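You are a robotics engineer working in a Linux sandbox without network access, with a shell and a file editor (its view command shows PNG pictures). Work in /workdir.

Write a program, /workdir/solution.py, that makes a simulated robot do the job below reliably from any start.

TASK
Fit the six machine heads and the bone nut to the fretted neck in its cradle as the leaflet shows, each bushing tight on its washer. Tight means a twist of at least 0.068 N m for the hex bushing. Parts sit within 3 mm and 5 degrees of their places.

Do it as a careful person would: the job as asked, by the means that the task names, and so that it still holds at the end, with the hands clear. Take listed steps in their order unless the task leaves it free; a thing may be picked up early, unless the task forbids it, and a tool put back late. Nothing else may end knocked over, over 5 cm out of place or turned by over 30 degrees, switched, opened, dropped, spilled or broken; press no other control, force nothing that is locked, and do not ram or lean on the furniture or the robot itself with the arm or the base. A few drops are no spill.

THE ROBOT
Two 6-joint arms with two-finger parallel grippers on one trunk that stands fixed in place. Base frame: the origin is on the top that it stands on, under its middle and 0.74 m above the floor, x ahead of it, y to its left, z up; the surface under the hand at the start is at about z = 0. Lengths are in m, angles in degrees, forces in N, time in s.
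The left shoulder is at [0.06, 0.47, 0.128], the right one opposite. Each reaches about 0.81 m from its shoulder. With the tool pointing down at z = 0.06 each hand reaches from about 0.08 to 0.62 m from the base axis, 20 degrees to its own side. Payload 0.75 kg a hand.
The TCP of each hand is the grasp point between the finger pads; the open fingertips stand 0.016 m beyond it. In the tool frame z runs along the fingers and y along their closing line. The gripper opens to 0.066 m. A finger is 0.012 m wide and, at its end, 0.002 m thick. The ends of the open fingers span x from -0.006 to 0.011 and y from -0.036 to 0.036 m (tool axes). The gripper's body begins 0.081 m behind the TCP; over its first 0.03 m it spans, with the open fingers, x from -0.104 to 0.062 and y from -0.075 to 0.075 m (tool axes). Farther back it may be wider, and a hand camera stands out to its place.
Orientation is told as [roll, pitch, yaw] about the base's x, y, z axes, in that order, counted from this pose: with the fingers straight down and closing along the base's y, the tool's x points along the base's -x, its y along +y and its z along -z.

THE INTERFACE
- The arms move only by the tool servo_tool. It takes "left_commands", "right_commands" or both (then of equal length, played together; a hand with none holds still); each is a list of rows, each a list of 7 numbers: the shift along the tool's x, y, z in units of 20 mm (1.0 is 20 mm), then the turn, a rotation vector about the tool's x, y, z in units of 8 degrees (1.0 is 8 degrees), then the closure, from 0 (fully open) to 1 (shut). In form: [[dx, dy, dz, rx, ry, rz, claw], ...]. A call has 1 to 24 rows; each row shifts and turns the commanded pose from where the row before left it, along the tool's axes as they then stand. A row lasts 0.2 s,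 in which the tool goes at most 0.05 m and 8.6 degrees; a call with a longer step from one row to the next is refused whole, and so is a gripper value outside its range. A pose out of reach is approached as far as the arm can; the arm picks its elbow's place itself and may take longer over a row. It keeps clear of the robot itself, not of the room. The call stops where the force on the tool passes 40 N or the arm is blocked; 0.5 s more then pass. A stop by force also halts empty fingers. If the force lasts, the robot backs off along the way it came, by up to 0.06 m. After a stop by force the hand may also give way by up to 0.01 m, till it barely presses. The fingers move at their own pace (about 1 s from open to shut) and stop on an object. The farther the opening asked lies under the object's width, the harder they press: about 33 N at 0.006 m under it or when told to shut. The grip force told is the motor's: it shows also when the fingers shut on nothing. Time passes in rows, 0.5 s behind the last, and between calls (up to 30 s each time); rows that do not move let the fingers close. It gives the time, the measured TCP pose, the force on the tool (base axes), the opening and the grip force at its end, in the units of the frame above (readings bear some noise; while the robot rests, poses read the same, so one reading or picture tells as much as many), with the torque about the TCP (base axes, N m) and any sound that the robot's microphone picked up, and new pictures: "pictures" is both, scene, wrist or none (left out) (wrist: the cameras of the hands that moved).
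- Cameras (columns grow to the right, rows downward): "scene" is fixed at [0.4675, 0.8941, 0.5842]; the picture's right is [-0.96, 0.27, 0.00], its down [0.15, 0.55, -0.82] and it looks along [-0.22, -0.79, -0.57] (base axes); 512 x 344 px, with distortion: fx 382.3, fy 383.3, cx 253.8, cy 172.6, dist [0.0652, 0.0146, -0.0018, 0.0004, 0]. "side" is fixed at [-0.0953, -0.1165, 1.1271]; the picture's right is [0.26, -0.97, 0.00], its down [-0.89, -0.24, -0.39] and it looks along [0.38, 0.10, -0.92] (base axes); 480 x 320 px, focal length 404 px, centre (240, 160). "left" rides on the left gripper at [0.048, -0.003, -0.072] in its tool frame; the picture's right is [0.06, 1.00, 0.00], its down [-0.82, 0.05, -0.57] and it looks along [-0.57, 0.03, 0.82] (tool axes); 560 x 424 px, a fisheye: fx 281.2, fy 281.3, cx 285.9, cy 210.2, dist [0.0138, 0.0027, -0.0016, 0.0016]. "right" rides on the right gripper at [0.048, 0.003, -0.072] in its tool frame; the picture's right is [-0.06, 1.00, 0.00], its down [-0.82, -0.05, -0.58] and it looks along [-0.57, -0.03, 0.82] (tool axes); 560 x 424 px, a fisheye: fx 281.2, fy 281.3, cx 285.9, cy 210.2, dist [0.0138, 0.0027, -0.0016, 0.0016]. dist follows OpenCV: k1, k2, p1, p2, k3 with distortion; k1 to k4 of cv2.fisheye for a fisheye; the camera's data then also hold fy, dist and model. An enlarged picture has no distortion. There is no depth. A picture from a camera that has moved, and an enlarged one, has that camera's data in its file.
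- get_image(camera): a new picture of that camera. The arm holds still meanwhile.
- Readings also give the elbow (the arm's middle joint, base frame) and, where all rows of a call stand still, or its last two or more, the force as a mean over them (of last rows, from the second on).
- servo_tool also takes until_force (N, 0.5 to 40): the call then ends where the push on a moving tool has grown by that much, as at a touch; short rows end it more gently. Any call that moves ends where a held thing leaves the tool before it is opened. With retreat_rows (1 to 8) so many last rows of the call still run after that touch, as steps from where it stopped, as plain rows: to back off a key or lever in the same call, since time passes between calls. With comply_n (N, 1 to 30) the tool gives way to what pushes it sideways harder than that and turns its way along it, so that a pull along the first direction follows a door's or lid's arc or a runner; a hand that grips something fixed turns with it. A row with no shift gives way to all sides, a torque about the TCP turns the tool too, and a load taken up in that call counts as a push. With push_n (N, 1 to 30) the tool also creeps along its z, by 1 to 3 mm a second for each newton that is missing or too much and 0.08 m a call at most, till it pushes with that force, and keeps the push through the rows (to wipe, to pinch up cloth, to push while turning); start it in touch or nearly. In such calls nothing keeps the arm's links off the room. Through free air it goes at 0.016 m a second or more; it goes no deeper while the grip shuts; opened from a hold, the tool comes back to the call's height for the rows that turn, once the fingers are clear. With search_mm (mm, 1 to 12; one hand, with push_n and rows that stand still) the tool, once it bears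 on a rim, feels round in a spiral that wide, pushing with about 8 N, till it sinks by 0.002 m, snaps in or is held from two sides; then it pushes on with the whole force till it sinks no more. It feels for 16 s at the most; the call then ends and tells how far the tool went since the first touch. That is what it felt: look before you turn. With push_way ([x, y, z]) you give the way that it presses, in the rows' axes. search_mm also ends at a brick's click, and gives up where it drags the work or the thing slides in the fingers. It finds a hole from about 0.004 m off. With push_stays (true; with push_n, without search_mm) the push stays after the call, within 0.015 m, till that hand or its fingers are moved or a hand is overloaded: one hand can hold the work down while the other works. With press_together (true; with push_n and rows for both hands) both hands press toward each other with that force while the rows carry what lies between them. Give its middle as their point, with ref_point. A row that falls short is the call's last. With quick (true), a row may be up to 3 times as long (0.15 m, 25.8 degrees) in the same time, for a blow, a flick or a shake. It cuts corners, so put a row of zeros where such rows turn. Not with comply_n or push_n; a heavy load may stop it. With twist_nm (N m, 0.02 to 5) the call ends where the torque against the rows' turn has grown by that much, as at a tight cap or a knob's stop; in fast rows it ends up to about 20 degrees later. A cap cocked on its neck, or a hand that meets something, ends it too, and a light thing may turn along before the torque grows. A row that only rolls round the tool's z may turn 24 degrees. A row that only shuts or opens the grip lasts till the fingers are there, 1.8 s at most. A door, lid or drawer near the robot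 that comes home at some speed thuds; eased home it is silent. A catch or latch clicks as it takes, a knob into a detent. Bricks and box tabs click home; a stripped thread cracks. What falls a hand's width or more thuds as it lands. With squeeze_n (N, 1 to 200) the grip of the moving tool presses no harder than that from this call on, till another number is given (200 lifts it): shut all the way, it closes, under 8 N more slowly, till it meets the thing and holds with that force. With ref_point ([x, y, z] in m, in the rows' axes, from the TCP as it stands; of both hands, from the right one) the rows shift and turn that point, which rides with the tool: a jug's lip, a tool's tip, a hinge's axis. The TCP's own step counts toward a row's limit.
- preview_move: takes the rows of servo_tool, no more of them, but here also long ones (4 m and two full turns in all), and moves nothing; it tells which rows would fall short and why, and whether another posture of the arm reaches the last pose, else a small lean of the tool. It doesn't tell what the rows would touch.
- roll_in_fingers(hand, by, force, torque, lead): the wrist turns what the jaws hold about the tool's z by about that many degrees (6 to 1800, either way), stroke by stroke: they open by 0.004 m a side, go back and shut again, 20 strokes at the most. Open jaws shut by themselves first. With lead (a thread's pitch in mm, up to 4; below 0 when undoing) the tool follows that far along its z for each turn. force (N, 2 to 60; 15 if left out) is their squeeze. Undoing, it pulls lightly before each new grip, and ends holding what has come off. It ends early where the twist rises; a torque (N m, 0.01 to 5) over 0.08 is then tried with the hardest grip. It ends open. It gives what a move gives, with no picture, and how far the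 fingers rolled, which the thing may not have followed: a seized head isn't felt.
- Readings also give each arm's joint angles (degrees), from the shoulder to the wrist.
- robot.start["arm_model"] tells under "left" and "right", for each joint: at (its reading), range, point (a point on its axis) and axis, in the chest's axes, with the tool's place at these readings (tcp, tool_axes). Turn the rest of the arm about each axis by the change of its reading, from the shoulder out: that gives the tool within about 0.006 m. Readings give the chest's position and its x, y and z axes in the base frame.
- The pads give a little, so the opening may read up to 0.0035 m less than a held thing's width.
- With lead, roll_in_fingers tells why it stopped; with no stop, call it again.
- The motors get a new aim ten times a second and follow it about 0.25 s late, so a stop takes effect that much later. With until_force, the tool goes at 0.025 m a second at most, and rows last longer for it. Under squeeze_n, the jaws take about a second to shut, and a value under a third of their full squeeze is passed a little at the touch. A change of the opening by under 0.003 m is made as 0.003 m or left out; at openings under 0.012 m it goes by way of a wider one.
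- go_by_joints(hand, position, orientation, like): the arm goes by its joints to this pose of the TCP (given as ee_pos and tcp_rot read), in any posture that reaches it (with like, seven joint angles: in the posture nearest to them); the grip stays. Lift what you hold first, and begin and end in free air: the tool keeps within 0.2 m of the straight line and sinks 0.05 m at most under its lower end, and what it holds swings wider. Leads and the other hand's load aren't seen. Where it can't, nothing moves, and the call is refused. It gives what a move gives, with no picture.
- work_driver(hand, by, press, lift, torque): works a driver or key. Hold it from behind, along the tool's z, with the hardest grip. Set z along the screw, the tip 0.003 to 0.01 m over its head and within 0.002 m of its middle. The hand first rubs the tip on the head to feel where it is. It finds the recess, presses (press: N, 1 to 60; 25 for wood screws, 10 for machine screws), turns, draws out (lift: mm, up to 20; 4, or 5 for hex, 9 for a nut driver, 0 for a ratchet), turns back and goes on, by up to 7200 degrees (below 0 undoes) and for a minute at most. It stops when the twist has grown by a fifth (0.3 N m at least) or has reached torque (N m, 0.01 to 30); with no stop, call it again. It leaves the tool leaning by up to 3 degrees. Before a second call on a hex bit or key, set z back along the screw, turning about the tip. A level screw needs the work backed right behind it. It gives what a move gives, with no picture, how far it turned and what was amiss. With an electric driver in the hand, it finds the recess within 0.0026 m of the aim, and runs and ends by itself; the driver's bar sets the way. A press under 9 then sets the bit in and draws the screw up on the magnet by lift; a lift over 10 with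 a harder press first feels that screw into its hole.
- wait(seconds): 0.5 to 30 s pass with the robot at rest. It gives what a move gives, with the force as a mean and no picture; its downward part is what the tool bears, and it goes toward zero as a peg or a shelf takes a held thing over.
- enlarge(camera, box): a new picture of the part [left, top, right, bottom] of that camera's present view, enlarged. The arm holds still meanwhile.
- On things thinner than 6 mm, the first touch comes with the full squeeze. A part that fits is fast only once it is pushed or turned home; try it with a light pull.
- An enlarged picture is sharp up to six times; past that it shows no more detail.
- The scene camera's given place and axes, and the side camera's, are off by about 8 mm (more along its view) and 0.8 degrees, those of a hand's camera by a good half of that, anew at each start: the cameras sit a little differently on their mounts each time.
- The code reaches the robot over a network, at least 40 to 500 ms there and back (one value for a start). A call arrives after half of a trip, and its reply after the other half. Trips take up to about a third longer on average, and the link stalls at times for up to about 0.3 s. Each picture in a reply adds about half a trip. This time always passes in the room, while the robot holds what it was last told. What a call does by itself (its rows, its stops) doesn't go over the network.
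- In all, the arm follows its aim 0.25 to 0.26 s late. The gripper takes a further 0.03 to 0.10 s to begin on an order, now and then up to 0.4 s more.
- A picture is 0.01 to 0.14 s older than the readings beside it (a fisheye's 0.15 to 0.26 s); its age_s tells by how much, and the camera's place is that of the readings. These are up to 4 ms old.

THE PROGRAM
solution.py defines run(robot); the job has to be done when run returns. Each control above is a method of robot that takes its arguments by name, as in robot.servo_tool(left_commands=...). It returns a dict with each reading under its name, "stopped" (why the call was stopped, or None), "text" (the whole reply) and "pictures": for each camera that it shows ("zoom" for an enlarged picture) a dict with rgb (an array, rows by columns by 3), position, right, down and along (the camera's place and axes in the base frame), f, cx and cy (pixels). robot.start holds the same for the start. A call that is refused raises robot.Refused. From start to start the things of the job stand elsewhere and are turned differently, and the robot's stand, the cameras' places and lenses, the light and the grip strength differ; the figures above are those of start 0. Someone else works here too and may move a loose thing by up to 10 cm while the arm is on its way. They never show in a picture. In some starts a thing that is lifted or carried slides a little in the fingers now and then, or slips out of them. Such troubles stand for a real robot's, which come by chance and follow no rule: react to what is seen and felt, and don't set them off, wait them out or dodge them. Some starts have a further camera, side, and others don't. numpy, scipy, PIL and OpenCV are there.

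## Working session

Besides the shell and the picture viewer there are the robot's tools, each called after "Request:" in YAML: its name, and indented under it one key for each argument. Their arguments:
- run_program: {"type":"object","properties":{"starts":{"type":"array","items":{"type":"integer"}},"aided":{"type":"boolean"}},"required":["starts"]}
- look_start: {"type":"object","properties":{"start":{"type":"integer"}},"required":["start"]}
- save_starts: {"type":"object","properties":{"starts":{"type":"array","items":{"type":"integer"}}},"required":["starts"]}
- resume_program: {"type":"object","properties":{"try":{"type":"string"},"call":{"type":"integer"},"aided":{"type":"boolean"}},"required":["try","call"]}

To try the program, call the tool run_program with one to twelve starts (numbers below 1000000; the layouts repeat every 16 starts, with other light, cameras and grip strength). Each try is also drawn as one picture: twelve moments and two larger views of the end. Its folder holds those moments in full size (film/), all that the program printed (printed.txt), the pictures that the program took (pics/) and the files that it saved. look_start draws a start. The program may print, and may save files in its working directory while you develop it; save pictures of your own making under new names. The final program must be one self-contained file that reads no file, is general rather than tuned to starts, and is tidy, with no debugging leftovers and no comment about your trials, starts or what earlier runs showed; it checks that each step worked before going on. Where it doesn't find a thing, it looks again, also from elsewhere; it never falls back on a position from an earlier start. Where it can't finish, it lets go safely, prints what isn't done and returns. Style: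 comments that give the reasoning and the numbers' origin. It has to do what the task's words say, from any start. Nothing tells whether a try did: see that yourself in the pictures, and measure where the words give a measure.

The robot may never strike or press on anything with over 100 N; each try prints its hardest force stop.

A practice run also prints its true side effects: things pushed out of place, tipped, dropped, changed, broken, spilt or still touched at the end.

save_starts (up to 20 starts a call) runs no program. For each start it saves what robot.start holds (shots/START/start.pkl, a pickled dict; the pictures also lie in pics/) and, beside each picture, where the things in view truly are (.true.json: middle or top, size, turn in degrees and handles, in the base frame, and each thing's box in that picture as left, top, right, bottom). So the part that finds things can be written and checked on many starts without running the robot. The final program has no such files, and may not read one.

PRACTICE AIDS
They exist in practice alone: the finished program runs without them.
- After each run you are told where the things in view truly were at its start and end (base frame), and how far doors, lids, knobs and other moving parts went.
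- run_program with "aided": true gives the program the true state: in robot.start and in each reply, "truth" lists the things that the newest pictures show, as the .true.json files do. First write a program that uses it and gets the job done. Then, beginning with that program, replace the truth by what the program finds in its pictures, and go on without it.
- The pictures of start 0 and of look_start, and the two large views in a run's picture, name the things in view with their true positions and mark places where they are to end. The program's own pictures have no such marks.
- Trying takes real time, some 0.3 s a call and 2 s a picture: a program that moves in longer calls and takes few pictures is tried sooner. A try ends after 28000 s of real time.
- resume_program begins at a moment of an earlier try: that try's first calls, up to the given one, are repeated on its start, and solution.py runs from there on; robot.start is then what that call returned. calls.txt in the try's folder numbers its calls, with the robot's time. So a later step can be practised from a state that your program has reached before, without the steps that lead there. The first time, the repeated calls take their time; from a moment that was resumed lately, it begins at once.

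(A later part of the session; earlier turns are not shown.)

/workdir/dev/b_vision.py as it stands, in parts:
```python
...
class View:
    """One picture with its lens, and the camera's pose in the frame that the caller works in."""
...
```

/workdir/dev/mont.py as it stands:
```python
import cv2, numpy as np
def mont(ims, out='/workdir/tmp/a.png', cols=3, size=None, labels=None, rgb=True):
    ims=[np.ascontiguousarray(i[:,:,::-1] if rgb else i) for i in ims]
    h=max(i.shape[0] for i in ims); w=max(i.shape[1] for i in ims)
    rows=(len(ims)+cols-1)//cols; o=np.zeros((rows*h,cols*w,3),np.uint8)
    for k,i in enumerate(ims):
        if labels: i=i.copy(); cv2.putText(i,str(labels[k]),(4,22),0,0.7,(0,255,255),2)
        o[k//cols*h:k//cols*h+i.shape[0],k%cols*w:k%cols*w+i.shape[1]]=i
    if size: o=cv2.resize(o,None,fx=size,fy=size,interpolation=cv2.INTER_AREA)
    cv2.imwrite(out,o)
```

```bash
cd /workdir; for f in tmp/geo1.py tmp/geo2.py tmp/geo3.py tmp/geo4.py tmp/geo5.py tmp/cap.py; do echo "#### $f"; cat $f; done
```

```text
#### tmp/geo1.py
exec(open('/workdir/dev/dbg.py').read())
L=pickle.load(open('runs/006_start0/log.pkl','rb'))
def rod(r,x0,x1,y,z):
    c=circle(r,0,sides=16); return Solid(np.c_[np.full(16,x0),y+c[:,0],z+c[:,1]],np.c_[np.full(16,x1),y+c[:,0],z+c[:,1]])
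def head(g):
    s=Shape()
    c=g['c']
    s.stack([oblong(g['hx'],g['hy'],g['hr'],g['h0']),oblong(g['hx'],g['hy'],g['hr'],g['h']-g['cz']),oblong(g['hx']-c,g['hy']-c,g['hr']-c,g['h'])])
    s.stack([circle(g['cr'],g['h']),circle(g['cr'],g['ch']),circle(g['pr'],g['ch2']),circle(g['pr'],g['w0']),circle(g['wr'],g['w1']),circle(g['pr'],g['w2']),circle(g['pr'],g['w3']),circle(g['tr'],g['top'])],drawn=[0,7])
    at=(g['bx'],g['by']); c=g['bc']
    s.stack([oblong(g['bhx'],g['bhy'],g['br'],g['b0'],at),oblong(g['bhx'],g['bhy'],g['br'],g['b1']-c,at),oblong(g['bhx']-c,g['bhy']-c,g['br']-c,g['b1'],at)])
    s.solids.append(rod(g['sr'],g['hx'],g['bx']-g['bhx'],g['by'],g['sz']))
    return s
g=dict(hx=11,hy=10,hr=3,h0=0.5,h=11,c=1,cz=1,cr=4.5,ch=14,ch2=16,pr=3,w0=33,wr=2.2,w1=35,w2=37.2,w3=38.7,tr=2,top=40.2,bx=30,by=-4,bhx=7,bhy=9,br=5,b0=3.5,b1=8.5,bc=1,sr=1.65,sz=5.5)
views=[View(L[i]['pic']) for i in (8,9,10,11)]
F=pose((378,211,2),turn(Z,249.4))
fr=[fit([v],head(g),F,(8,8,5,3,3,5),hunt=15,reach=2) for v in views]
for f in fr: print(f.share,f.frame[:3,3],np.degrees(turn_vector(f.frame[:3,:3]@F[:3,:3].T)))
fr=[f.frame for f in fr]
free=[k for k in g if k not in('bx','h')]
for _ in range(2): g,fr=measure(views,fr,head,g,free,rounds=(6,4,3,3))
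for f in fr: print(f[:3,3],np.degrees(turn_vector(f[:3,:3]@F[:3,:3].T)))
mont([draw(v,[(head(g),f)],zoom=2)[100:1000,100:1020] for v,f in zip(views,fr)],cols=2,size=0.5)
#### tmp/geo2.py
exec(open('/workdir/dev/dbg.py').read())
L=pickle.load(open('runs/006_start0/log.pkl','rb'))
def nest(g):
    s=Shape(); z=22; c=g['c']
    s.draw(segments(oblong(g['nx'],g['ny'],g['nr'],z,(0,g['no']))))
    r=oblong(g['nx'],g['ny'],g['nr'],g['zb'],(0,g['no'])); p=segments(r); s.draw(p,np.cross(p[:,1]-p[:,0],Z))
    for sx in (-1,1):
        for y in (-g['p0'],0,g['p1']):
            at=(sx*g['px'],y)
            s.hollow([oblong(g['ox']+c,g['oy']+c,g['or']+c,z,at),oblong(g['ox'],g['oy'],g['or'],z-g['cz'],at),oblong(g['ox'],g['oy'],g['or'],z-g['dep'],at)])
            for d in (-1,1): s.draw([[sx*(g['px']+g['ox']+c),y-sx*g['gy']+d*g['gw'],z-.5],[sx*g['nx'],y-sx*g['gy']+d*g['gw'],z-.5]])
    s.draw(segments([[-g['cx'],-200,g['zb']],[-g['cx'],g['cy'],g['zb']],[g['cx'],g['cy'],g['zb']],[g['cx'],-200,g['zb']]],False))
    return s

g=dict(p0=40,p1=40,nx=39,ny=65,no=0,nr=4,zb=9.5,px=20,ox=11.3,oy=10.3,gy=4,gw=3.5,cx=50.5,cy=86,c=0.8,cz=0.8,dep=5.3); g['or']=2.4
views=[View(L[i]['pic']) for i in (18,19,20,21,22)]
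F=pose((294,48,5),turn(Z,-2))
for it in range(3):
    t=time.time()
    fr=[fit([v],nest(g),F,(8,8,8,2,2,2),hunt=15,reach=2.5) for v in views]
    print(time.time()-t)
    for f in fr: print('%.2f'%f.share,f.frame[:3,3],np.degrees(turn_vector(f.frame[:3,:3]@F[:3,:3].T)))
    fr=[f.frame for f in fr]
    g,fr=measure(views[:4],fr[:4],nest,g,[k for k in g if k not in('p0','p1','px')],rounds=(8,8,6,6,4,4,3,3,3))
g,fr=measure(views[:4],fr[:4],nest,g,[k for k in g if k not in('px',)],rounds=(4,4,3,3,3))
#### tmp/geo3.py
exec(open('/workdir/dev/dbg.py').read())
L=pickle.load(open('runs/006_start0/log.pkl','rb'))
def hs(g):
    s=Shape(); z=15
    for sx in (-1,1):
        for y in (-g['p0'],0,g['p1']):
            s.hollow([circle(g['r']+g['c'],z,(sx*g['px'],y)),circle(g['r'],z-g['c'],(sx*g['px'],y))])
    half=[(g['x0'],g['y0']),(g['x1'],g['y1']),(g['x2'],g['y2']),(g['x3'],g['y3']),(g['x4'],g['y4'])]
    pts=half+[(0,g['yt'])]+[(-x,y) for x,y in half[::-1]]
    s.draw(segments([(x,y,z) for x,y in pts],False))
    p=segments([(x,y,g['zb']) for x,y in pts[1:-1]],False); s.draw(p,np.cross(p[:,1]-p[:,0],Z))
    return s
g=dict(p0=40,p1=40,px=20,r=4.9,c=0.5,x0=22,y0=-84,x1=27,y1=-73,x2=35.5,y2=-60,x3=36.5,y3=63,x4=22,y4=74.5,yt=81,zb=1)
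idx=(23,24,25,26,27,18,20)
views=[View(L[i]['pic']) for i in idx]
F=pose((403.5,18.5,0),turn(Z,0))
fr=[fit([v],hs(g),F,(8,8,8,1,1,2),hunt=15,reach=2) for v in views]
for f in fr: print(f.share,f.frame[:3,3],np.degrees(turn_vector(f.frame[:3,:3]@F[:3,:3].T)))
fr=[f.frame for f in fr]
use=[0,1]
g,f2=measure([views[i] for i in use],[fr[i] for i in use],hs,g,[k for k in g if k not in('px','zb')],rounds=(10,8,6,4,3,3))
fr=[fit([v],hs(g),f2[0],(8,8,8,1,1,1),hunt=15,reach=2).frame for v in views]
g,fr=measure(views,fr,hs,g,[k for k in g if k not in('px',)],rounds=(6,4,3,3))
for f in fr: print(f[:3,3],np.degrees(turn_vector(f[:3,:3]@F[:3,:3].T)))
pickle.dump((g,fr),open('tmp/hs.pkl','wb'))
mont([draw(v,[(hs(g),f)]) for v,f in zip(views,fr)][:6],'tmp/a.png',cols=3,size=0.8)
#### tmp/geo4.py
exec(open('/workdir/dev/dbg.py').read())
L=pickle.load(open('runs/006_start0/log.pkl','rb'))
def neck(g):
    s=Shape(); z=14
    for sx in (-1,1):
        for y in (-40,0,40): s.hollow([circle(5.05,z-.1,(sx*20,y))])
    half=[(22,-84),(26.9,-72),(35.3,-60),(36.3,63.2),(22,74.2)]
    pts=half+[(0,81)]+[(-x,y) for x,y in half[::-1]]
    s.draw(segments([(x,y,z) for x,y in pts],False))
    zt=g['zt']; w=g['w']; w2=g['w2']; ya,yb,yc=g['ya'],g['yb'],g['yc']
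    def box(y0,y1,w0,w1,z0,z1): return [np.array([[-w0,y0,z],[w0,y0,z],[w1,y1,z],[-w1,y1,z]]) for z in (z0,z1)]
    s.stack(box(ya,yb,w,w,g['zu'],zt),[1]); s.draw([[-w,ya,g['zu']],[w,ya,g['zu']]])
    s.stack(box(yc,-572,w,w2,g['zf'],zt),[1]); s.draw([[-w,yc,g['zf']],[w,yc,g['zf']]])
    for n in range(1,5):
        y=yc-g['L']*(1-2**(-n/12)); ww=w+(w2-w)*(y-yc)/(-572-yc)-1
        for d in (-1,1): s.draw([[-ww,y+d*g['fw'],zt+.3],[ww,y+d*g['fw'],zt+.3]])
    return s
g=dict(zt=27,w=21,w2=28,ya=-90.3,yb=-96.6,yc=-102.3,zu=21,zf=23,L=648,fw=1.1)
_,fr=pickle.load(open('tmp/hs.pkl','rb'))
views=[View(L[i]['pic']) for i in (23,24,25,26,27)]
fr=[fit([v],neck(g),f,(3,3,3,1,1,1),reach=1.5).frame for v,f in zip(views,fr)]
g,fr=measure(views,fr,neck,g,list(g),rounds=(8,8,6,6,4,4,3,3,3))
for f in fr: print(f[:3,3])
ims=[draw(v,[(neck(g),f)]) for v,f in zip(views,fr)][2:4]
# bushing: axis = local z, hex on top
def bush(g):
    s=Shape(); R=g['af']/2/np.cos(np.pi/6)
    s.stack([circle(R,0,sides=6),circle(R,g['h'],sides=6)]); s.hollow([circle(g['bore'],g['h']+.04)])
    s.stack([circle(g['r']-g['c'],-g['l']),circle(g['r'],-g['l']+g['c']),circle(g['r'],0)],[0]); s.draw(segments(circle(g['b2'],-g['l']-.04)))
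    return s
g=dict(af=10,h=4.5,bore=3.4,r=3.8,c=0.4,l=8,b2=3.2)
views=[View(L[i]['pic']) for i in (15,16,17)]
fr=[]
for v,(px,yaw) in zip(views,(((255,268),251),((222,270),251),((345,295),177))):
    P=v.on_level(np.array(px,float),5); best=None
    for dy in (-10,0,10):
        F=pose(P,turn(Z,yaw+dy)@turn(Y,83)@turn(Z,30)); f=fit([v],bush(g),F,(5,5,5,8,8,10),hunt=4,reach=1.5)
        if best is None or f.share>best.share: best=f
    fr.append(best.frame); print(best.share,best.frame[:3,3],best.frame[:3,2],best.frame[:3,0])
g,fr=measure(views,fr,bush,g,[k for k in g if k!='af'],rounds=(10,8,6,6,4,4,3,3,3))
ims+=[draw(v,[(bush(g),f)]) for v,f in zip(views,fr)]
def washer(g):
    s=Shape()
    s.stack([circle(g['R'],17),circle(g['R'],17+g['e']),circle(g['rt'],17+g['h'])],[0,2]); s.solids=s.solids[:1]; s.blocks=[]; s.solids=[]
    s.draw(segments(circle(g['ri'],17+g['h'])))
    s.draw(segments(circle(g['pt'],g['pz'])))
    s.blocks.append(Solid(circle(3.9,17),circle(g['pt'],g['pz']-.05)))
    s.stack([circle(g['sr'],g['z0']),circle(g['sr'],16.9)],[0])
    return s
g=dict(R=7.5,e=0.2,rt=6.3,h=1.6,ri=4.5,pt=2.8,pz=22,sr=5.6,z0=10)
views=[View(L[i]['pic']) for i in (12,13)]
fr=[fit([v],washer(g),pose((447,279,0)),(5,5,5,1,1,1),hunt=10,reach=1).frame for v in views]
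g,fr=measure(views,fr,washer,g,[k for k in g if k not in('R','e')],rounds=(10,8,6,6,4,4,3,3,3)); print([f[:3,3] for f in fr])
ims+=[draw(v,[(washer(g),f)]) for v,f in zip(views,fr)][1:]
mont(ims,cols=3,size=0.9)
#### tmp/geo5.py
exec(open('/workdir/dev/dbg.py').read())
L=pickle.load(open('runs/006_start0/log.pkl','rb'))
def tool(r,h): return pose(1000*np.array(r[h+'_ee_pos']),Rotation.from_euler('xyz',r[h+'_tcp_rot'],degrees=True).as_matrix()@DOWN)
def fingers(g,w):
    s=Shape(); c=2.5
    for d in (-1,1):
        ring=lambda t:np.array([[c-g['a']-g['k']*t,d*(w/2+g['e']+g['i']*t),16-t],[c+g['a']+g['k']*t,d*(w/2+g['e']+g['i']*t),16-t],[c+g['a']+g['k2']*t,d*(w/2+g['th']+g['m']*t),16-t],[c-g['a']-g['k2']*t,d*(w/2+g['th']+g['m']*t),16-t]])
        s.stack([ring(0),ring(40)],[0])
    return s
g=dict(a=5.1,k=0.19,k2=0.19,e=0,i=0.07,th=1.5,m=0.48)
V=[];W=[66,32.9,13]
for i in (1,3,5):
    v=View(L[i]['pic']); v.frame=inverse(tool(L[i]['read'],'left'))@v.told; V.append(v)
from scipy.optimize import least_squares
F=fit([V[0]],fingers(g,66),pose(),(5,5,5,.5,.5,.5),hunt=6,reach=3).frame
x=np.r_[F[:3,3],0,0,0,list(g.values())]
for w in (10,10,8,6,4,3,2,1.5,1.2,1.2):
    G=lambda x:dict(zip(g,x[6:])); P=lambda x:pose(x[:3],turn(x[3:6]))
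    T=[]
    for v,wd in zip(V,W):
        sh=fingers(G(x),wd); t=Trace(v,sh,P(x),[],5); t.search(max(6,3*w)); m,wt=t.misses(P(x),w)
        pairs=lambda s:np.vstack(s.lines+[np.stack([so.low,so.high],1) for so in s.solids])
        pa=pairs(sh); d=pa[:,1]-pa[:,0]; u=np.clip(np.einsum('nmk,mk->nm',t.points[:,None]-pa[None,:,0],d)/((d*d).sum(1)+1e-12),0,1)
        idx=np.argmin(np.linalg.norm(pa[None,:,0]+u[...,None]*d[None]-t.points[:,None],axis=2),1); u=u[np.arange(len(idx)),idx][:,None]
        T.append((t,m,np.sqrt(wt),idx,u,wd))
    def res(x):
        o=[]
        for t,m,wt,idx,u,wd in T:
            pa=pairs(fingers(G(x),wd)); p=t.view.project(apply(P(x),pa[idx,0]*(1-u)+pa[idx,1]*u))
            o.append(wt*(np.sum((p-t.pixels)*t.normal,1)+m))
        return np.r_[np.concatenate(o),x[3:6]*1000]
    r=least_squares(res,x); x=r.x
print(x[:3],np.degrees(x[3:6]),{k:round(float(v),3) for k,v in G(x).items()},np.sqrt(np.mean(r.fun**2)))
g=G(x)
ims=[draw(v,[(fingers(g,w),P(x))]) for v,w in zip(V,W)]
for h in ('left','right'):
    O=[]
    for s in range(16):
        S=pickle.load(open(f'shots/{s}/start.pkl','rb')); v=View(S['pictures'][h]); v.frame=inverse(tool(S,h))@v.told
        f=fit([v],fingers(g,1000*S[h+'_grip_width']),pose(),(5,5,5,.5,.5,.5),hunt=8,reach=4); O.append(np.r_[f.frame[:3,3],np.degrees(turn_vector(f.frame[:3,:3])),f.share,v.frame[:3,3]])
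    O=np.array(O); print(h,'mean',O.mean(0),'\n sd',O.std(0), O[:,6].min())
mont(ims,cols=3,size=0.8)
#### tmp/cap.py

import pickle
np.set_printoptions(precision=2, suppress=True, linewidth=160)
def run(robot):
    S = robot.start
    K = {h: Kin(S, h) for h in ('left', 'right')}
    st = {'r': S}
    def meas(h):
        r = st['r']; return np.array(r[h + '_ee_pos']), rpy(r[h + '_tcp_rot'])
    def qmeas(h): return K[h].ik(*meas(h), np.radians(np.array(st['r'][h + '_joint angles'])[J6]))
    qc = {h: qmeas(h) for h in K}
    LOG = []
    def line(h, p, R, claw=0.):
        p0, Ra = K[h].fk(qc[h]); rv = logr(R @ Ra.T)
        n = int(max(1, np.ceil(np.linalg.norm(p - p0) / 0.03), np.ceil(np.degrees(np.linalg.norm(rv)) / 8)))
        rows = []; pa, Rb = p0, Ra
        for i in range(1, n + 1):
            pi, Ri = p0 + (p - p0) * i / n, rotv(rv * i / n) @ Ra
            qc[h] = K[h].ik(pi, Ri, qc[h])
            rows.append([float(x) for x in list(Rb.T @ (pi - pa) / 0.02) + list(np.degrees(logr(Rb.T @ Ri)) / 8) + [claw]]); pa, Rb = pi, Ri
        rows += [[0.] * 6 + [claw]] * 2
        while rows:
            st['r'] = robot.servo_tool(**{h + '_commands': rows[:24]}); rows = rows[24:]
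            if st['r']['stopped']: print('STOP', st['r']['stopped'])
    def box(h, P, rad):
        p, R = meas(h); c0 = S['pictures'][h]
        Rc = R @ K[h].R0.T @ np.array([c0['right'], c0['down'], c0['along']]).T
        pc = p + R @ K[h].R0.T @ (c0['position'] - K[h].p0)
        c = Rc.T @ (P - pc); th = np.arctan2(np.hypot(c[0], c[1]), c[2])
        uv = c[:2] / np.hypot(c[0], c[1]) * th * c0['f'] + [c0['cx'], c0['cy']]; r = rad / np.linalg.norm(c) * c0['f']
        return [int(max(0, uv[0] - r)), int(max(0, uv[1] - r)), int(min(560, uv[0] + r)), int(min(424, uv[1] + r))]
    def shot(h, b, tag):
        r = robot.enlarge(camera=h, box=b) if b else robot.get_image(camera=h)
        LOG.append(dict(tag=tag, h=h, box=b, pic=list(r['pictures'].values())[0], read={k: v for k, v in st['r'].items() if k not in ('pictures',)}, truth=r.get('truth')))
    def view(h, P, yaw, lean, off, dist, rad, tag):
        # off: angle of the line of sight from the tool's z
        R = tool_axes(yaw, lean); d = R @ np.array([-np.sin(np.radians(off)), 0, np.cos(np.radians(off))])
        p = np.array(P) - d * dist - R @ np.array([0.048, 0, -0.072])
        print(tag, p)
        p0, Ra = K[h].fk(qc[h])
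        if np.linalg.norm(p - p0) > 0.1:
            line(h, np.r_[p0[:2], max(p0[2], 0.11)], Ra); line(h, np.r_[p[:2], max(p[2], 0.11)], R)
        line(h, p, R); shot(h, box(h, np.array(P), rad), tag)
    line('right', np.array([0.3, -0.3, 0.2]), R0)
    shot('left', None, 'open'); shot('left', [150, 120, 420, 240], 'open')
    for c in (0.5, 0.8, 1.0):
        line('left', *K['left'].fk(qc['left']), claw=c); line('left', *K['left'].fk(qc['left']), claw=c); line('left', *K['left'].fk(qc['left']), claw=c)
        shot('left', None, 'claw%g' % c); shot('left', [215, 110, 355, 250], 'claw%g' % c)
    P = (0.375, 0.199, 0.015)
    for yaw, lean, off, dist in ((0, 0, 10, .14), (-19, 10, 50, .16), (-109, 10, 50, .16), (-60, 0, 25, .14)):
        view('left', P, yaw, lean, off, dist, 0.035, 'head')
    P = (0.447, 0.279, 0.015)
    for yaw, lean, off, dist in ((0, 0, 5, .13), (0, 15, 55, .14)):
        view('left', P, yaw, lean, off, dist, 0.025, 'washer')
    view('left', (0.46, 0.262, 0.012), 0, 0, 15, 0.25, 0.12, 'strip')
    P = (0.552, 0.236, 0.005)
    for yaw, lean, off, dist in ((-19, 0, 5, .12), (-19, 20, 45, .16), (-109, 0, 45, .14)):
        view('left', P, yaw, lean, off, dist, 0.02, 'bush')
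    P = (0.305, 0.055, 0.02)
    for yaw, lean, off, dist in ((0, 0, 10, .16), (-90, 0, 15, .17), (0, 10, 45, .2), (-90, 10, 45, .2)):
        view('left', P, yaw, lean, off, dist, 0.07, 'nest')
    view('left', P, 0, 0, 10, 0.13, 0.03, 'pocket')
    P = (0.41, 0.02, 0.02)
    for yaw, lean, off, dist in ((0, 0, 10, .19), (-90, 0, 20, .2)):
        view('left', P, yaw, lean, off, dist, 0.09, 'headstock')
    P = (0.41, -0.058, 0.025)
    for yaw, lean, off, dist in ((0, 0, 10, .14), (0, 10, 50, .17), (-90, 0, 30, .15)):
        view('left', P, yaw, lean, off, dist, 0.04, 'slot')
    line('left', np.array([0.25, 0.1, 0.15]), tool_axes(-90))
    P = (0.093, -0.011, 0.005)
    view('left', P, -120, 10, 45, 0.2, 0.035, 'nut')
    line('left', np.array([0.3, 0.2, 0.2]), tool_axes(-30))
    for P, tag in (((0.31, -0.22, 0.03), 'rest'), ((0.32, -0.51, 0.03), 'heelblock'), ((0.425, -0.51, 0.02), 'heel')):
        for yaw, lean, off, dist in ((0, 0, 10, .19), (0, 0, 45, .2), (-90, 0, 45, .2)):
            view('right', P, yaw, lean, off, dist, 0.07, tag)
    pickle.dump(LOG, open('log.pkl', 'wb'))
    print('\n' * 30)
```

View /workdir/start0/pics/000_scene.png

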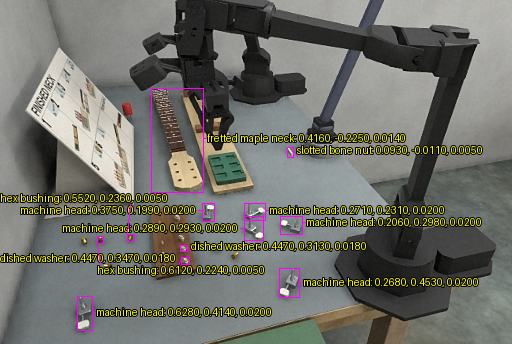

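View /workdir/start0/pics/000_left.png

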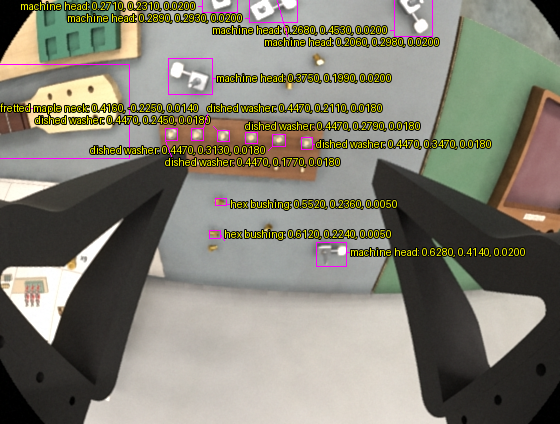

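View /workdir/start0/pics/000_right.png

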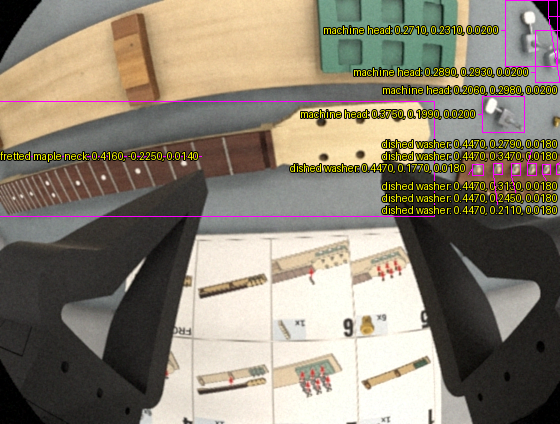

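```bash
cd /workdir; cat > tmp/a.py <<'E'
exec(open('/workdir/dev/dbg.py').read())
L=pickle.load(open('runs/006_start0/log.pkl','rb'))
mont([L[i]['pic']['rgb'] for i in range(28,38)],cols=4,size=0.7,labels=list(range(28,38)))
for i in range(28,38): print(i, View(L[i]['pic']).frame[:3,3])
for t in L[30]['truth']: print(t)
for t in L[28]['truth']: print(t)
E
python3 tmp/a.py
```

```text
28 [442.1 248.3 166.7]
29 [ 276.4 -220.   219.5]
30 [ 170.4 -215.7  176.1]
31 [311.2 -79.3 177.4]
32 [ 286.  -506.2  214.3]
33 [ 178.2 -507.3  169.9]
34 [ 323.6 -369.   174.9]
35 [ 389.4 -504.9  204.4]
36 [ 284.8 -505.2  161.9]
37 [ 426.5 -368.6  164.8]
{'name': 'fretted maple neck', 'centre': [0.416, -0.225, 0.014], 'size': [0.653, 0.073, 0.028], 'yaw': -88.0, 'tilt': 0, 'foot_top_z': [0.0, 0.028]}
{'name': 'slotted bone nut', 'centre': [0.093, -0.011, 0.005], 'size': [0.005, 0.042, 0.01], 'yaw': 179.0, 'tilt': 0, 'foot_top_z': [0.0, 0.01]}
{'name': 'machine head', 'centre': [0.268, 0.453, 0.02], 'size': [0.023, 0.048, 0.04], 'yaw': -42.0, 'tilt': 0, 'foot_top_z': [0.0, 0.04]}
{'name': 'dished washer', 'centre': [0.478, 0.396, 0.018], 'size': [0.015, 0.015, 0.002], 'yaw': -84.0, 'tilt': 0, 'foot_top_z': [0.017, 0.019]}
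{'name': 'machine head', 'centre': [0.271, 0.231, 0.02], 'size': [0.023, 0.048, 0.04], 'yaw': 109.0, 'tilt': 0, 'foot_top_z': [0.0, 0.04]}
{'name': 'dished washer', 'centre': [0.482, 0.362, 0.018], 'size': [0.015, 0.015, 0.002], 'yaw': -84.0, 'tilt': 0, 'foot_top_z': [0.017, 0.019]}
{'name': 'machine head', 'centre': [0.375, 0.199, 0.02], 'size': [0.023, 0.048, 0.04], 'yaw': 161.0, 'tilt': 0, 'foot_top_z': [0.0, 0.04]}
{'name': 'dished washer', 'centre': [0.485, 0.328, 0.018], 'size': [0.015, 0.015, 0.002], 'yaw': -84.0, 'tilt': 0, 'foot_top_z': [0.017, 0.019]}
{'name': 'machine head', 'centre': [0.289, 0.293, 0.02], 'size': [0.023, 0.048, 0.04], 'yaw': 32.0, 'tilt': 0, 'foot_top_z': [0.0, 0.04]}
{'name': 'dished washer', 'centre': [0.489, 0.294, 0.018], 'size': [0.015, 0.015, 0.002], 'yaw': -84.0, 'tilt': 0, 'foot_top_z': [0.017, 0.019]}
{'name': 'machine head', 'centre': [0.628, 0.414, 0.02], 'size': [0.023, 0.048, 0.04], 'yaw': 7.0, 'tilt': 0, 'foot_top_z': [0.0, 0.04]}
{'name': 'dished washer', 'centre': [0.492, 0.26, 0.018], 'size': [0.015, 0.015, 0.002], 'yaw': -84.0, 'tilt': 0, 'foot_top_z': [0.017, 0.019]}
{'name': 'machine head', 'centre': [0.206, 0.298, 0.02], 'size': [0.023, 0.048, 0.04], 'yaw': -131.0, 'tilt': 0, 'foot_top_z': [0.0, 0.04]}
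{'name': 'dished washer', 'centre': [0.496, 0.227, 0.018], 'size': [0.015, 0.015, 0.002], 'yaw': -84.0, 'tilt': 0, 'foot_top_z': [0.017, 0.019]}
{'name': 'hex bushing', 'centre': [0.612, 0.224, 0.005], 'size': [0.01, 0.012, 0.013], 'yaw': -87.0, 'tilt': 83, 'foot_top_z': [-0.001, 0.011]}
{'name': 'hex bushing', 'centre': [0.56, 0.237, 0.005], 'size': [0.01, 0.012, 0.013], 'yaw': -3.0, 'tilt': 81, 'foot_top_z': [-0.004, 0.013]}
{'name': 'fretted maple neck', 'centre': [0.416, -0.225, 0.014], 'size': [0.653, 0.073, 0.028], 'yaw': -88.0, 'tilt': 0, 'foot_top_z': [0.0, 0.028]}
{'name': 'slotted bone nut', 'centre': [0.093, -0.011, 0.005], 'size': [0.005, 0.042, 0.01], 'yaw': 179.0, 'tilt': 0, 'foot_top_z': [0.0, 0.01]}
{'name': 'machine head', 'centre': [0.268, 0.453, 0.02], 'size': [0.023, 0.048, 0.04], 'yaw': -42.0, 'tilt': 0, 'foot_top_z': [0.0, 0.04]}
{'name': 'dished washer', 'centre': [0.478, 0.396, 0.018], 'size': [0.015, 0.015, 0.002], 'yaw': -84.0, 'tilt': 0, 'foot_top_z': [0.017, 0.019]}
{'name': 'machine head', 'centre': [0.271, 0.231, 0.02], 'size': [0.023, 0.048, 0.04], 'yaw': 109.0, 'tilt': 0, 'foot_top_z': [0.0, 0.04]}
{'name': 'dished washer', 'centre': [0.482, 0.362, 0.018], 'size': [0.015, 0.015, 0.002], 'yaw': -84.0, 'tilt': 0, 'foot_top_z': [0.017, 0.019]}
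{'name': 'machine head', 'centre': [0.375, 0.199, 0.02], 'size': [0.023, 0.048, 0.04], 'yaw': 161.0, 'tilt': 0, 'foot_top_z': [0.0, 0.04]}
{'name': 'dished washer', 'centre': [0.485, 0.328, 0.018], 'size': [0.015, 0.015, 0.002], 'yaw': -84.0, 'tilt': 0, 'foot_top_z': [0.017, 0.019]}
{'name': 'machine head', 'centre': [0.289, 0.293, 0.02], 'size': [0.023, 0.048, 0.04], 'yaw': 32.0, 'tilt': 0, 'foot_top_z': [0.0, 0.04]}
{'name': 'dished washer', 'centre': [0.489, 0.294, 0.018], 'size': [0.015, 0.015, 0.002], 'yaw': -84.0, 'tilt': 0, 'foot_top_z': [0.017, 0.019]}
{'name': 'machine head', 'centre': [0.628, 0.414, 0.02], 'size': [0.023, 0.048, 0.04], 'yaw': 7.0, 'tilt': 0, 'foot_top_z': [0.0, 0.04]}
{'name': 'dished washer', 'centre': [0.492, 0.26, 0.018], 'size': [0.015, 0.015, 0.002], 'yaw': -84.0, 'tilt': 0, 'foot_top_z': [0.017, 0.019]}
{'name': 'machine head', 'centre': [0.206, 0.298, 0.02], 'size': [0.023, 0.048, 0.04], 'yaw': -131.0, 'tilt': 0, 'foot_top_z': [0.0, 0.04]}
{'name': 'dished washer', 'centre': [0.496, 0.227, 0.018], 'size': [0.015, 0.015, 0.002], 'yaw': -84.0, 'tilt': 0, 'foot_top_z': [0.017, 0.019]}
{'name': 'hex bushing', 'centre': [0.612, 0.224, 0.005], 'size': [0.01, 0.012, 0.013], 'yaw': -87.0, 'tilt': 83, 'foot_top_z': [-0.001, 0.011]}
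{'name': 'hex bushing', 'centre': [0.56, 0.237, 0.005], 'size': [0.01, 0.012, 0.013], 'yaw': -3.0, 'tilt': 81, 'foot_top_z': [-0.004, 0.013]}
```

View /workdir/tmp/a.png

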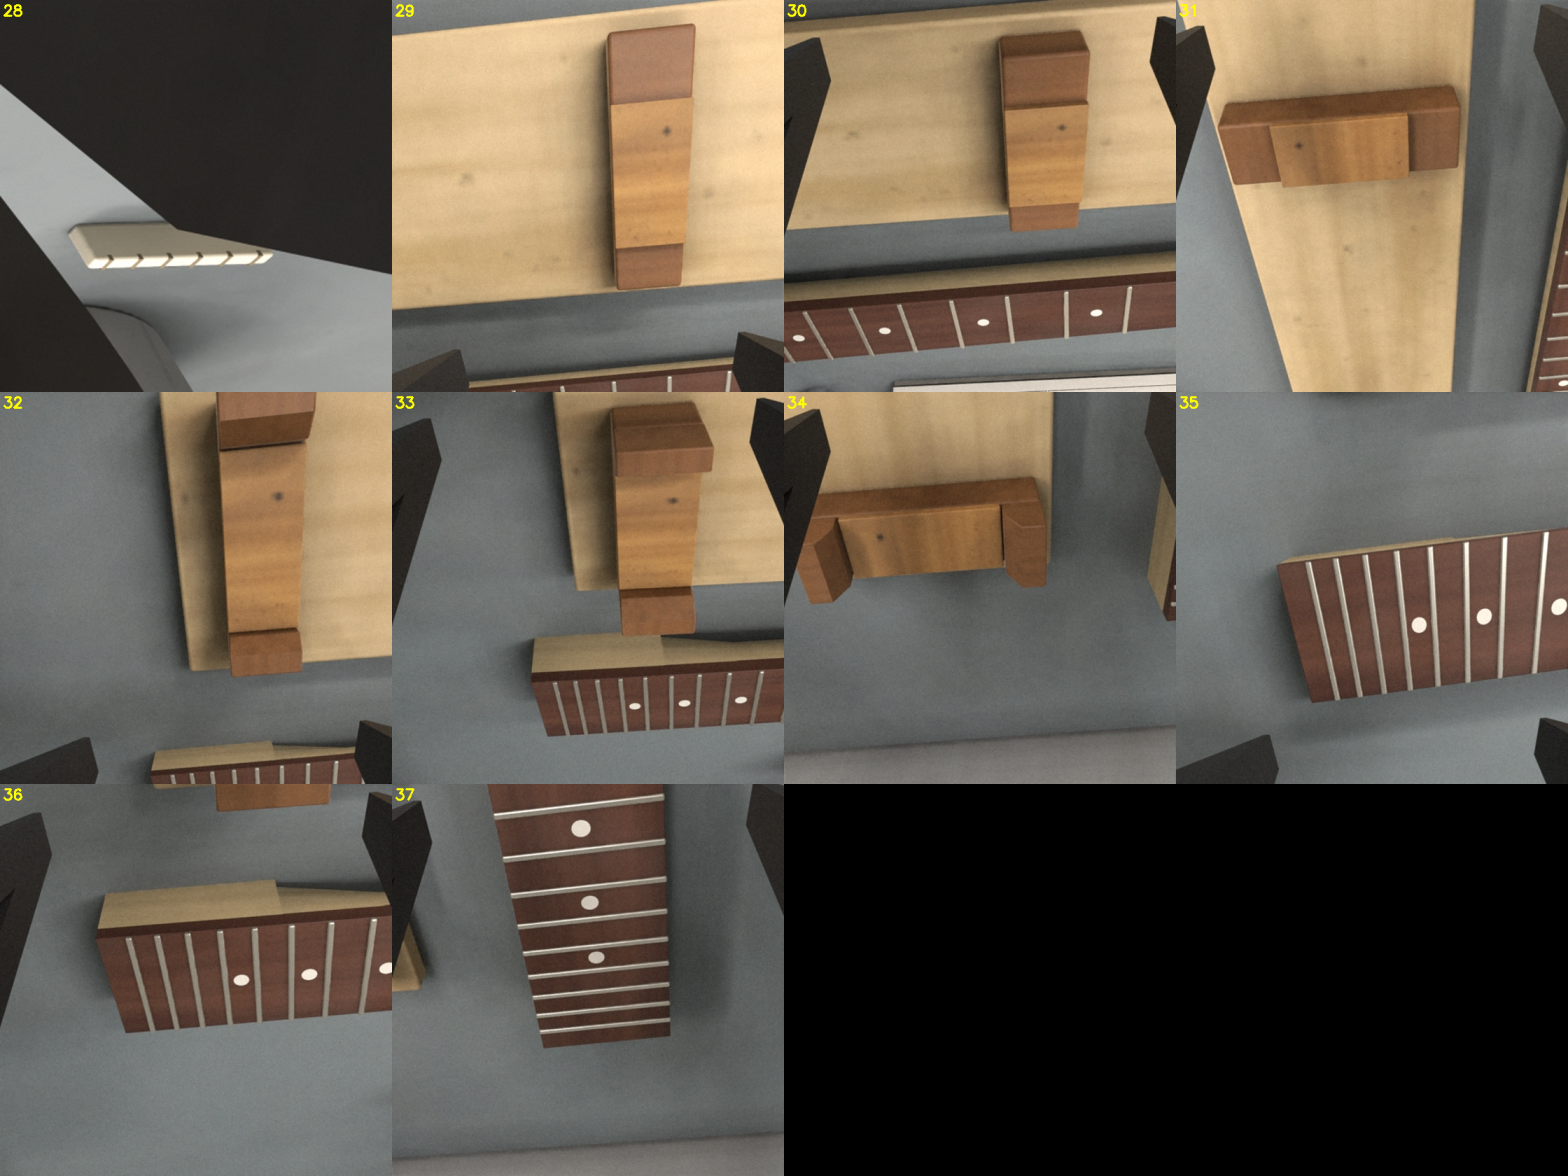

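```bash
cd /workdir; cat > tmp/a.py <<'E'
exec(open('/workdir/dev/dbg.py').read())
np.set_printoptions(precision=4)
for s in (0,5):
    S=pickle.load(open(f'shots/{s}/start.pkl','rb'))
    print(S['chest position'],S['chest axes'])
    for h in ('left','right'):
        m=S['arm_model'][h]
        print(h,{k:(v) for k,v in m.items()})
        print(S[h+'_ee_pos'],S[h+'_tcp_rot'],S[h+'_joint angles'],S[h+'_elbow'])
for s in range(16):
    S=pickle.load(open(f'shots/{s}/start.pkl','rb'))
    print(s,S['chest position'],S['arm_model']['left']['point'][1],S['arm_model']['right']['point'][1],S['left_ee_pos'],S['right_ee_pos'])
E
python3 tmp/a.py; ls runs/006_start0 runs/006_start0/film
```

```text
[-0.0, 0.0002, 0.1278] [[1.0, 0.0, 0.0], [0.0, 1.0, 0.0], [0.0, 0.0, 1.0]]
left {'at': [27.23, -0.68, 0.0, 82.8, -0.06, 98.66, 27.07], 'range': [[-175.0, 175.0], [-104.0, 70.0], [0.0, 0.0], [2.0, 178.0], [-175.0, 175.0], [-105.0, 126.0], [-175.0, 175.0]], 'point': [[0.06, 0.47, -0.048], [0.06, 0.47, 0.0], [0.06, 0.47, 0.0], [0.1098, 0.4444, 0.3007], [0.286, 0.3537, 0.3281], [0.374, 0.3084, 0.3419], [0.3728, 0.3092, 0.2371]], 'axis': [[0.0, 0.0, -1.0], [0.4575, 0.8892, 0.0], [0.0, 0.0, 0.0], [0.4575, 0.8892, 0.0], [-0.8808, 0.4532, -0.1371], [0.4574, 0.8893, 0.001], [0.0117, -0.0071, 0.9999]], 'slides': [False, False, False, False, False, False, False], 'tcp': [0.3718, 0.3098, 0.1421], 'tool_axes': [[-0.9999, 0.0017, 0.0109], [0.0018, 1.0, 0.0071], [-0.0109, 0.0071, -0.9999]]}
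[0.3717, 0.3096, 0.27] [0.4, 0.6, -0.1] [27.2, -0.7, 0.0, 82.8, -0.1, 98.7, 27.1] [0.1101, 0.444, 0.429]
right {'at': [55.31, 35.03, 0.0, 40.71, 0.07, 105.26, 55.07], 'range': [[-175.0, 175.0], [-104.0, 70.0], [0.0, 0.0], [2.0, 178.0], [-175.0, 175.0], [-105.0, 126.0], [-175.0, 175.0]], 'point': [[0.06, -0.47, -0.048], [0.06, -0.47, 0.0], [0.06, -0.47, 0.0], [0.1858, -0.2883, 0.2115], [0.2961, -0.1289, 0.2608], [0.3513, -0.0493, 0.2854], [0.3501, -0.0507, 0.1807]], 'axis': [[0.0, 0.0, 1.0], [-0.8222, 0.5692, 0.0], [0.0, 0.0, 0.0], [-0.8222, 0.5692, 0.0], [0.5517, 0.7969, 0.2463], [-0.8224, 0.5689, 0.0012], [-0.0109, -0.0137, -0.9998]], 'slides': [False, False, False, False, False, False, False], 'tcp': [0.3492, -0.052, 0.0857], 'tool_axes': [[-0.9999, -0.0036, 0.0102], [-0.0037, 0.9999, -0.0136], [-0.0101, -0.0137, -0.9999]]}
[0.3493, -0.0519, 0.2136] [-0.8, 0.6, 0.2] [55.3, 35.0, 0.0, 40.7, 0.1, 105.3, 55.1] [0.1861, -0.288, 0.34]
[-0.0001, 0.0001, 0.1281] [[1.0, 0.0004, 0.0], [-0.0004, 1.0, 0.0], [0.0, 0.0, 1.0]]
left {'at': [49.02, -2.23, 0.0, 75.94, -0.01, 107.12, 48.87], 'range': [[-175.0, 175.0], [-104.0, 70.0], [0.0, 0.0], [2.0, 178.0], [-175.0, 175.0], [-105.0, 126.0], [-175.0, 175.0]], 'point': [[0.06, 0.47, -0.048], [0.06, 0.47, 0.0], [0.06, 0.47, 0.0], [0.0914, 0.4339, 0.3021], [0.2173, 0.2889, 0.3582], [0.2802, 0.2165, 0.3863], [0.2792, 0.2176, 0.2815]], 'axis': [[0.0, 0.0, -1.0], [0.755, 0.6557, 0.0], [0.0, 0.0, 0.0], [0.755, 0.6557, 0.0], [-0.6294, 0.7247, -0.2805], [0.755, 0.6558, 0.0001], [0.0093, -0.011, 0.9999]], 'slides': [False, False, False, False, False, False, False], 'tcp': [0.2784, 0.2187, 0.1866], 'tool_axes': [[-1.0, 0.0018, 0.0086], [0.0019, 0.9999, 0.0109], [-0.0085, 0.011, -0.9999]]}
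[0.2783, 0.2188, 0.3148] [0.6, 0.5, -0.1] [49.0, -2.2, 0.0, 75.9, 0.0, 107.1, 48.9] [0.091, 0.4341, 0.4301]
right {'at': [62.31, 28.05, 0.0, 52.6, 0.06, 100.38, 62.02], 'range': [[-175.0, 175.0], [-104.0, 70.0], [0.0, 0.0], [2.0, 178.0], [-175.0, 175.0], [-105.0, 126.0], [-175.0, 175.0]], 'point': [[0.06, -0.47, -0.048], [0.06, -0.47, 0.0], [0.06, -0.47, 0.0], [0.15, -0.2986, 0.2368], [0.2417, -0.1238, 0.2693], [0.2876, -0.0365, 0.2856], [0.2866, -0.0381, 0.1809]], 'axis': [[0.0, 0.0, 1.0], [-0.8854, 0.4648, 0.0], [0.0, 0.0, 0.0], [-0.8854, 0.4648, 0.0], [0.4586, 0.8737, 0.1626], [-0.8855, 0.4646, 0.001], [-0.0092, -0.0154, -0.9998]], 'slides': [False, False, False, False, False, False, False], 'tcp': [0.2858, -0.0395, 0.0859], 'tool_axes': [[-1.0, -0.0043, 0.0085], [-0.0045, 0.9999, -0.0153], [-0.0084, -0.0154, -0.9998]]}
[0.2859, -0.0393, 0.2139] [-0.9, 0.5, 0.3] [62.3, 28.0, 0.0, 52.6, 0.1, 100.4, 62.0] [0.1498, -0.2989, 0.3649]
0 [-0.0, 0.0002, 0.1278] [0.06, 0.47, 0.0] [0.06, -0.47, 0.0] [0.3717, 0.3096, 0.27] [0.3493, -0.0519, 0.2136]
1 [0.0, 0.0001, 0.128] [0.06, 0.47, 0.0] [0.06, -0.47, 0.0] [0.4008, 0.262, 0.2151] [0.3315, -0.119, 0.2148]
2 [-0.0, -0.0001, 0.128] [0.06, 0.47, 0.0] [0.06, -0.47, 0.0] [0.3976, 0.4354, 0.2941] [0.2878, -0.0149, 0.2134]
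3 [0.0, -0.0001, 0.128] [0.06, 0.47, 0.0] [0.06, -0.47, 0.0] [0.3749, 0.307, 0.2648] [0.349, -0.0511, 0.2138]
4 [0.0001, -0.0, 0.128] [0.06, 0.47, 0.0] [0.06, -0.47, 0.0] [0.3952, 0.351, 0.2158] [0.2879, -0.0132, 0.2132]
5 [-0.0001, 0.0001, 0.1281] [0.06, 0.47, 0.0] [0.06, -0.47, 0.0] [0.2783, 0.2188, 0.3148] [0.2859, -0.0393, 0.2139]
6 [0.0001, -0.0002, 0.1279] [0.06, 0.47, 0.0] [0.06, -0.47, 0.0] [0.3225, 0.3207, 0.2876] [0.289, 0.0082, 0.2134]
7 [0.0001, -0.0, 0.128] [0.06, 0.47, 0.0] [0.06, -0.47, 0.0] [0.3712, 0.2539, 0.2155] [0.2859, -0.0389, 0.2417]
8 [-0.0, -0.0001, 0.1281] [0.06, 0.47, 0.0] [0.06, -0.47, 0.0] [0.3043, 0.2871, 0.2973] [0.2884, -0.0135, 0.2134]
9 [0.0, -0.0001, 0.1279] [0.06, 0.47, 0.0] [0.06, -0.47, 0.0] [0.2963, 0.2958, 0.3387] [0.2886, -0.0099, 0.2134]
10 [0.0001, -0.0001, 0.128] [0.06, 0.47, 0.0] [0.06, -0.47, 0.0] [0.3404, 0.3697, 0.2803] [0.3517, -0.0264, 0.2132]
11 [0.0, 0.0, 0.1281] [0.06, 0.47, 0.0] [0.06, -0.47, 0.0] [0.2799, 0.2165, 0.3011] [0.3472, -0.0651, 0.2136]
12 [0.0, -0.0, 0.128] [0.06, 0.47, 0.0] [0.06, -0.47, 0.0] [0.286, 0.2087, 0.3189] [0.348, -0.0574, 0.2136]
13 [-0.0, 0.0002, 0.128] [0.06, 0.47, 0.0] [0.06, -0.47, 0.0] [0.3509, 0.309, 0.294] [0.3478, -0.0611, 0.2131]
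14 [0.0002, -0.0, 0.128] [0.06, 0.47, 0.0] [0.06, -0.47, 0.0] [0.3373, 0.4687, 0.2467] [0.2888, 0.0076, 0.214]
15 [-0.0, -0.0, 0.1279] [0.06, 0.47, 0.0] [0.06, -0.47, 0.0] [0.3286, 0.4755, 0.3203] [0.3956, -0.4695, 0.2034]
runs/006_start0:
calls.txt
film
film.png
log.pkl
pics
printed.txt
solution.py

runs/006_start0/film:
00_0s.png
01_19s.png
02_30s.png
03_47s.png
04_58s.png
05_74s.png
06_84s.png
07_101s.png
08_114s.png
09_138s.png
10_155s.png
11_174s.png
```

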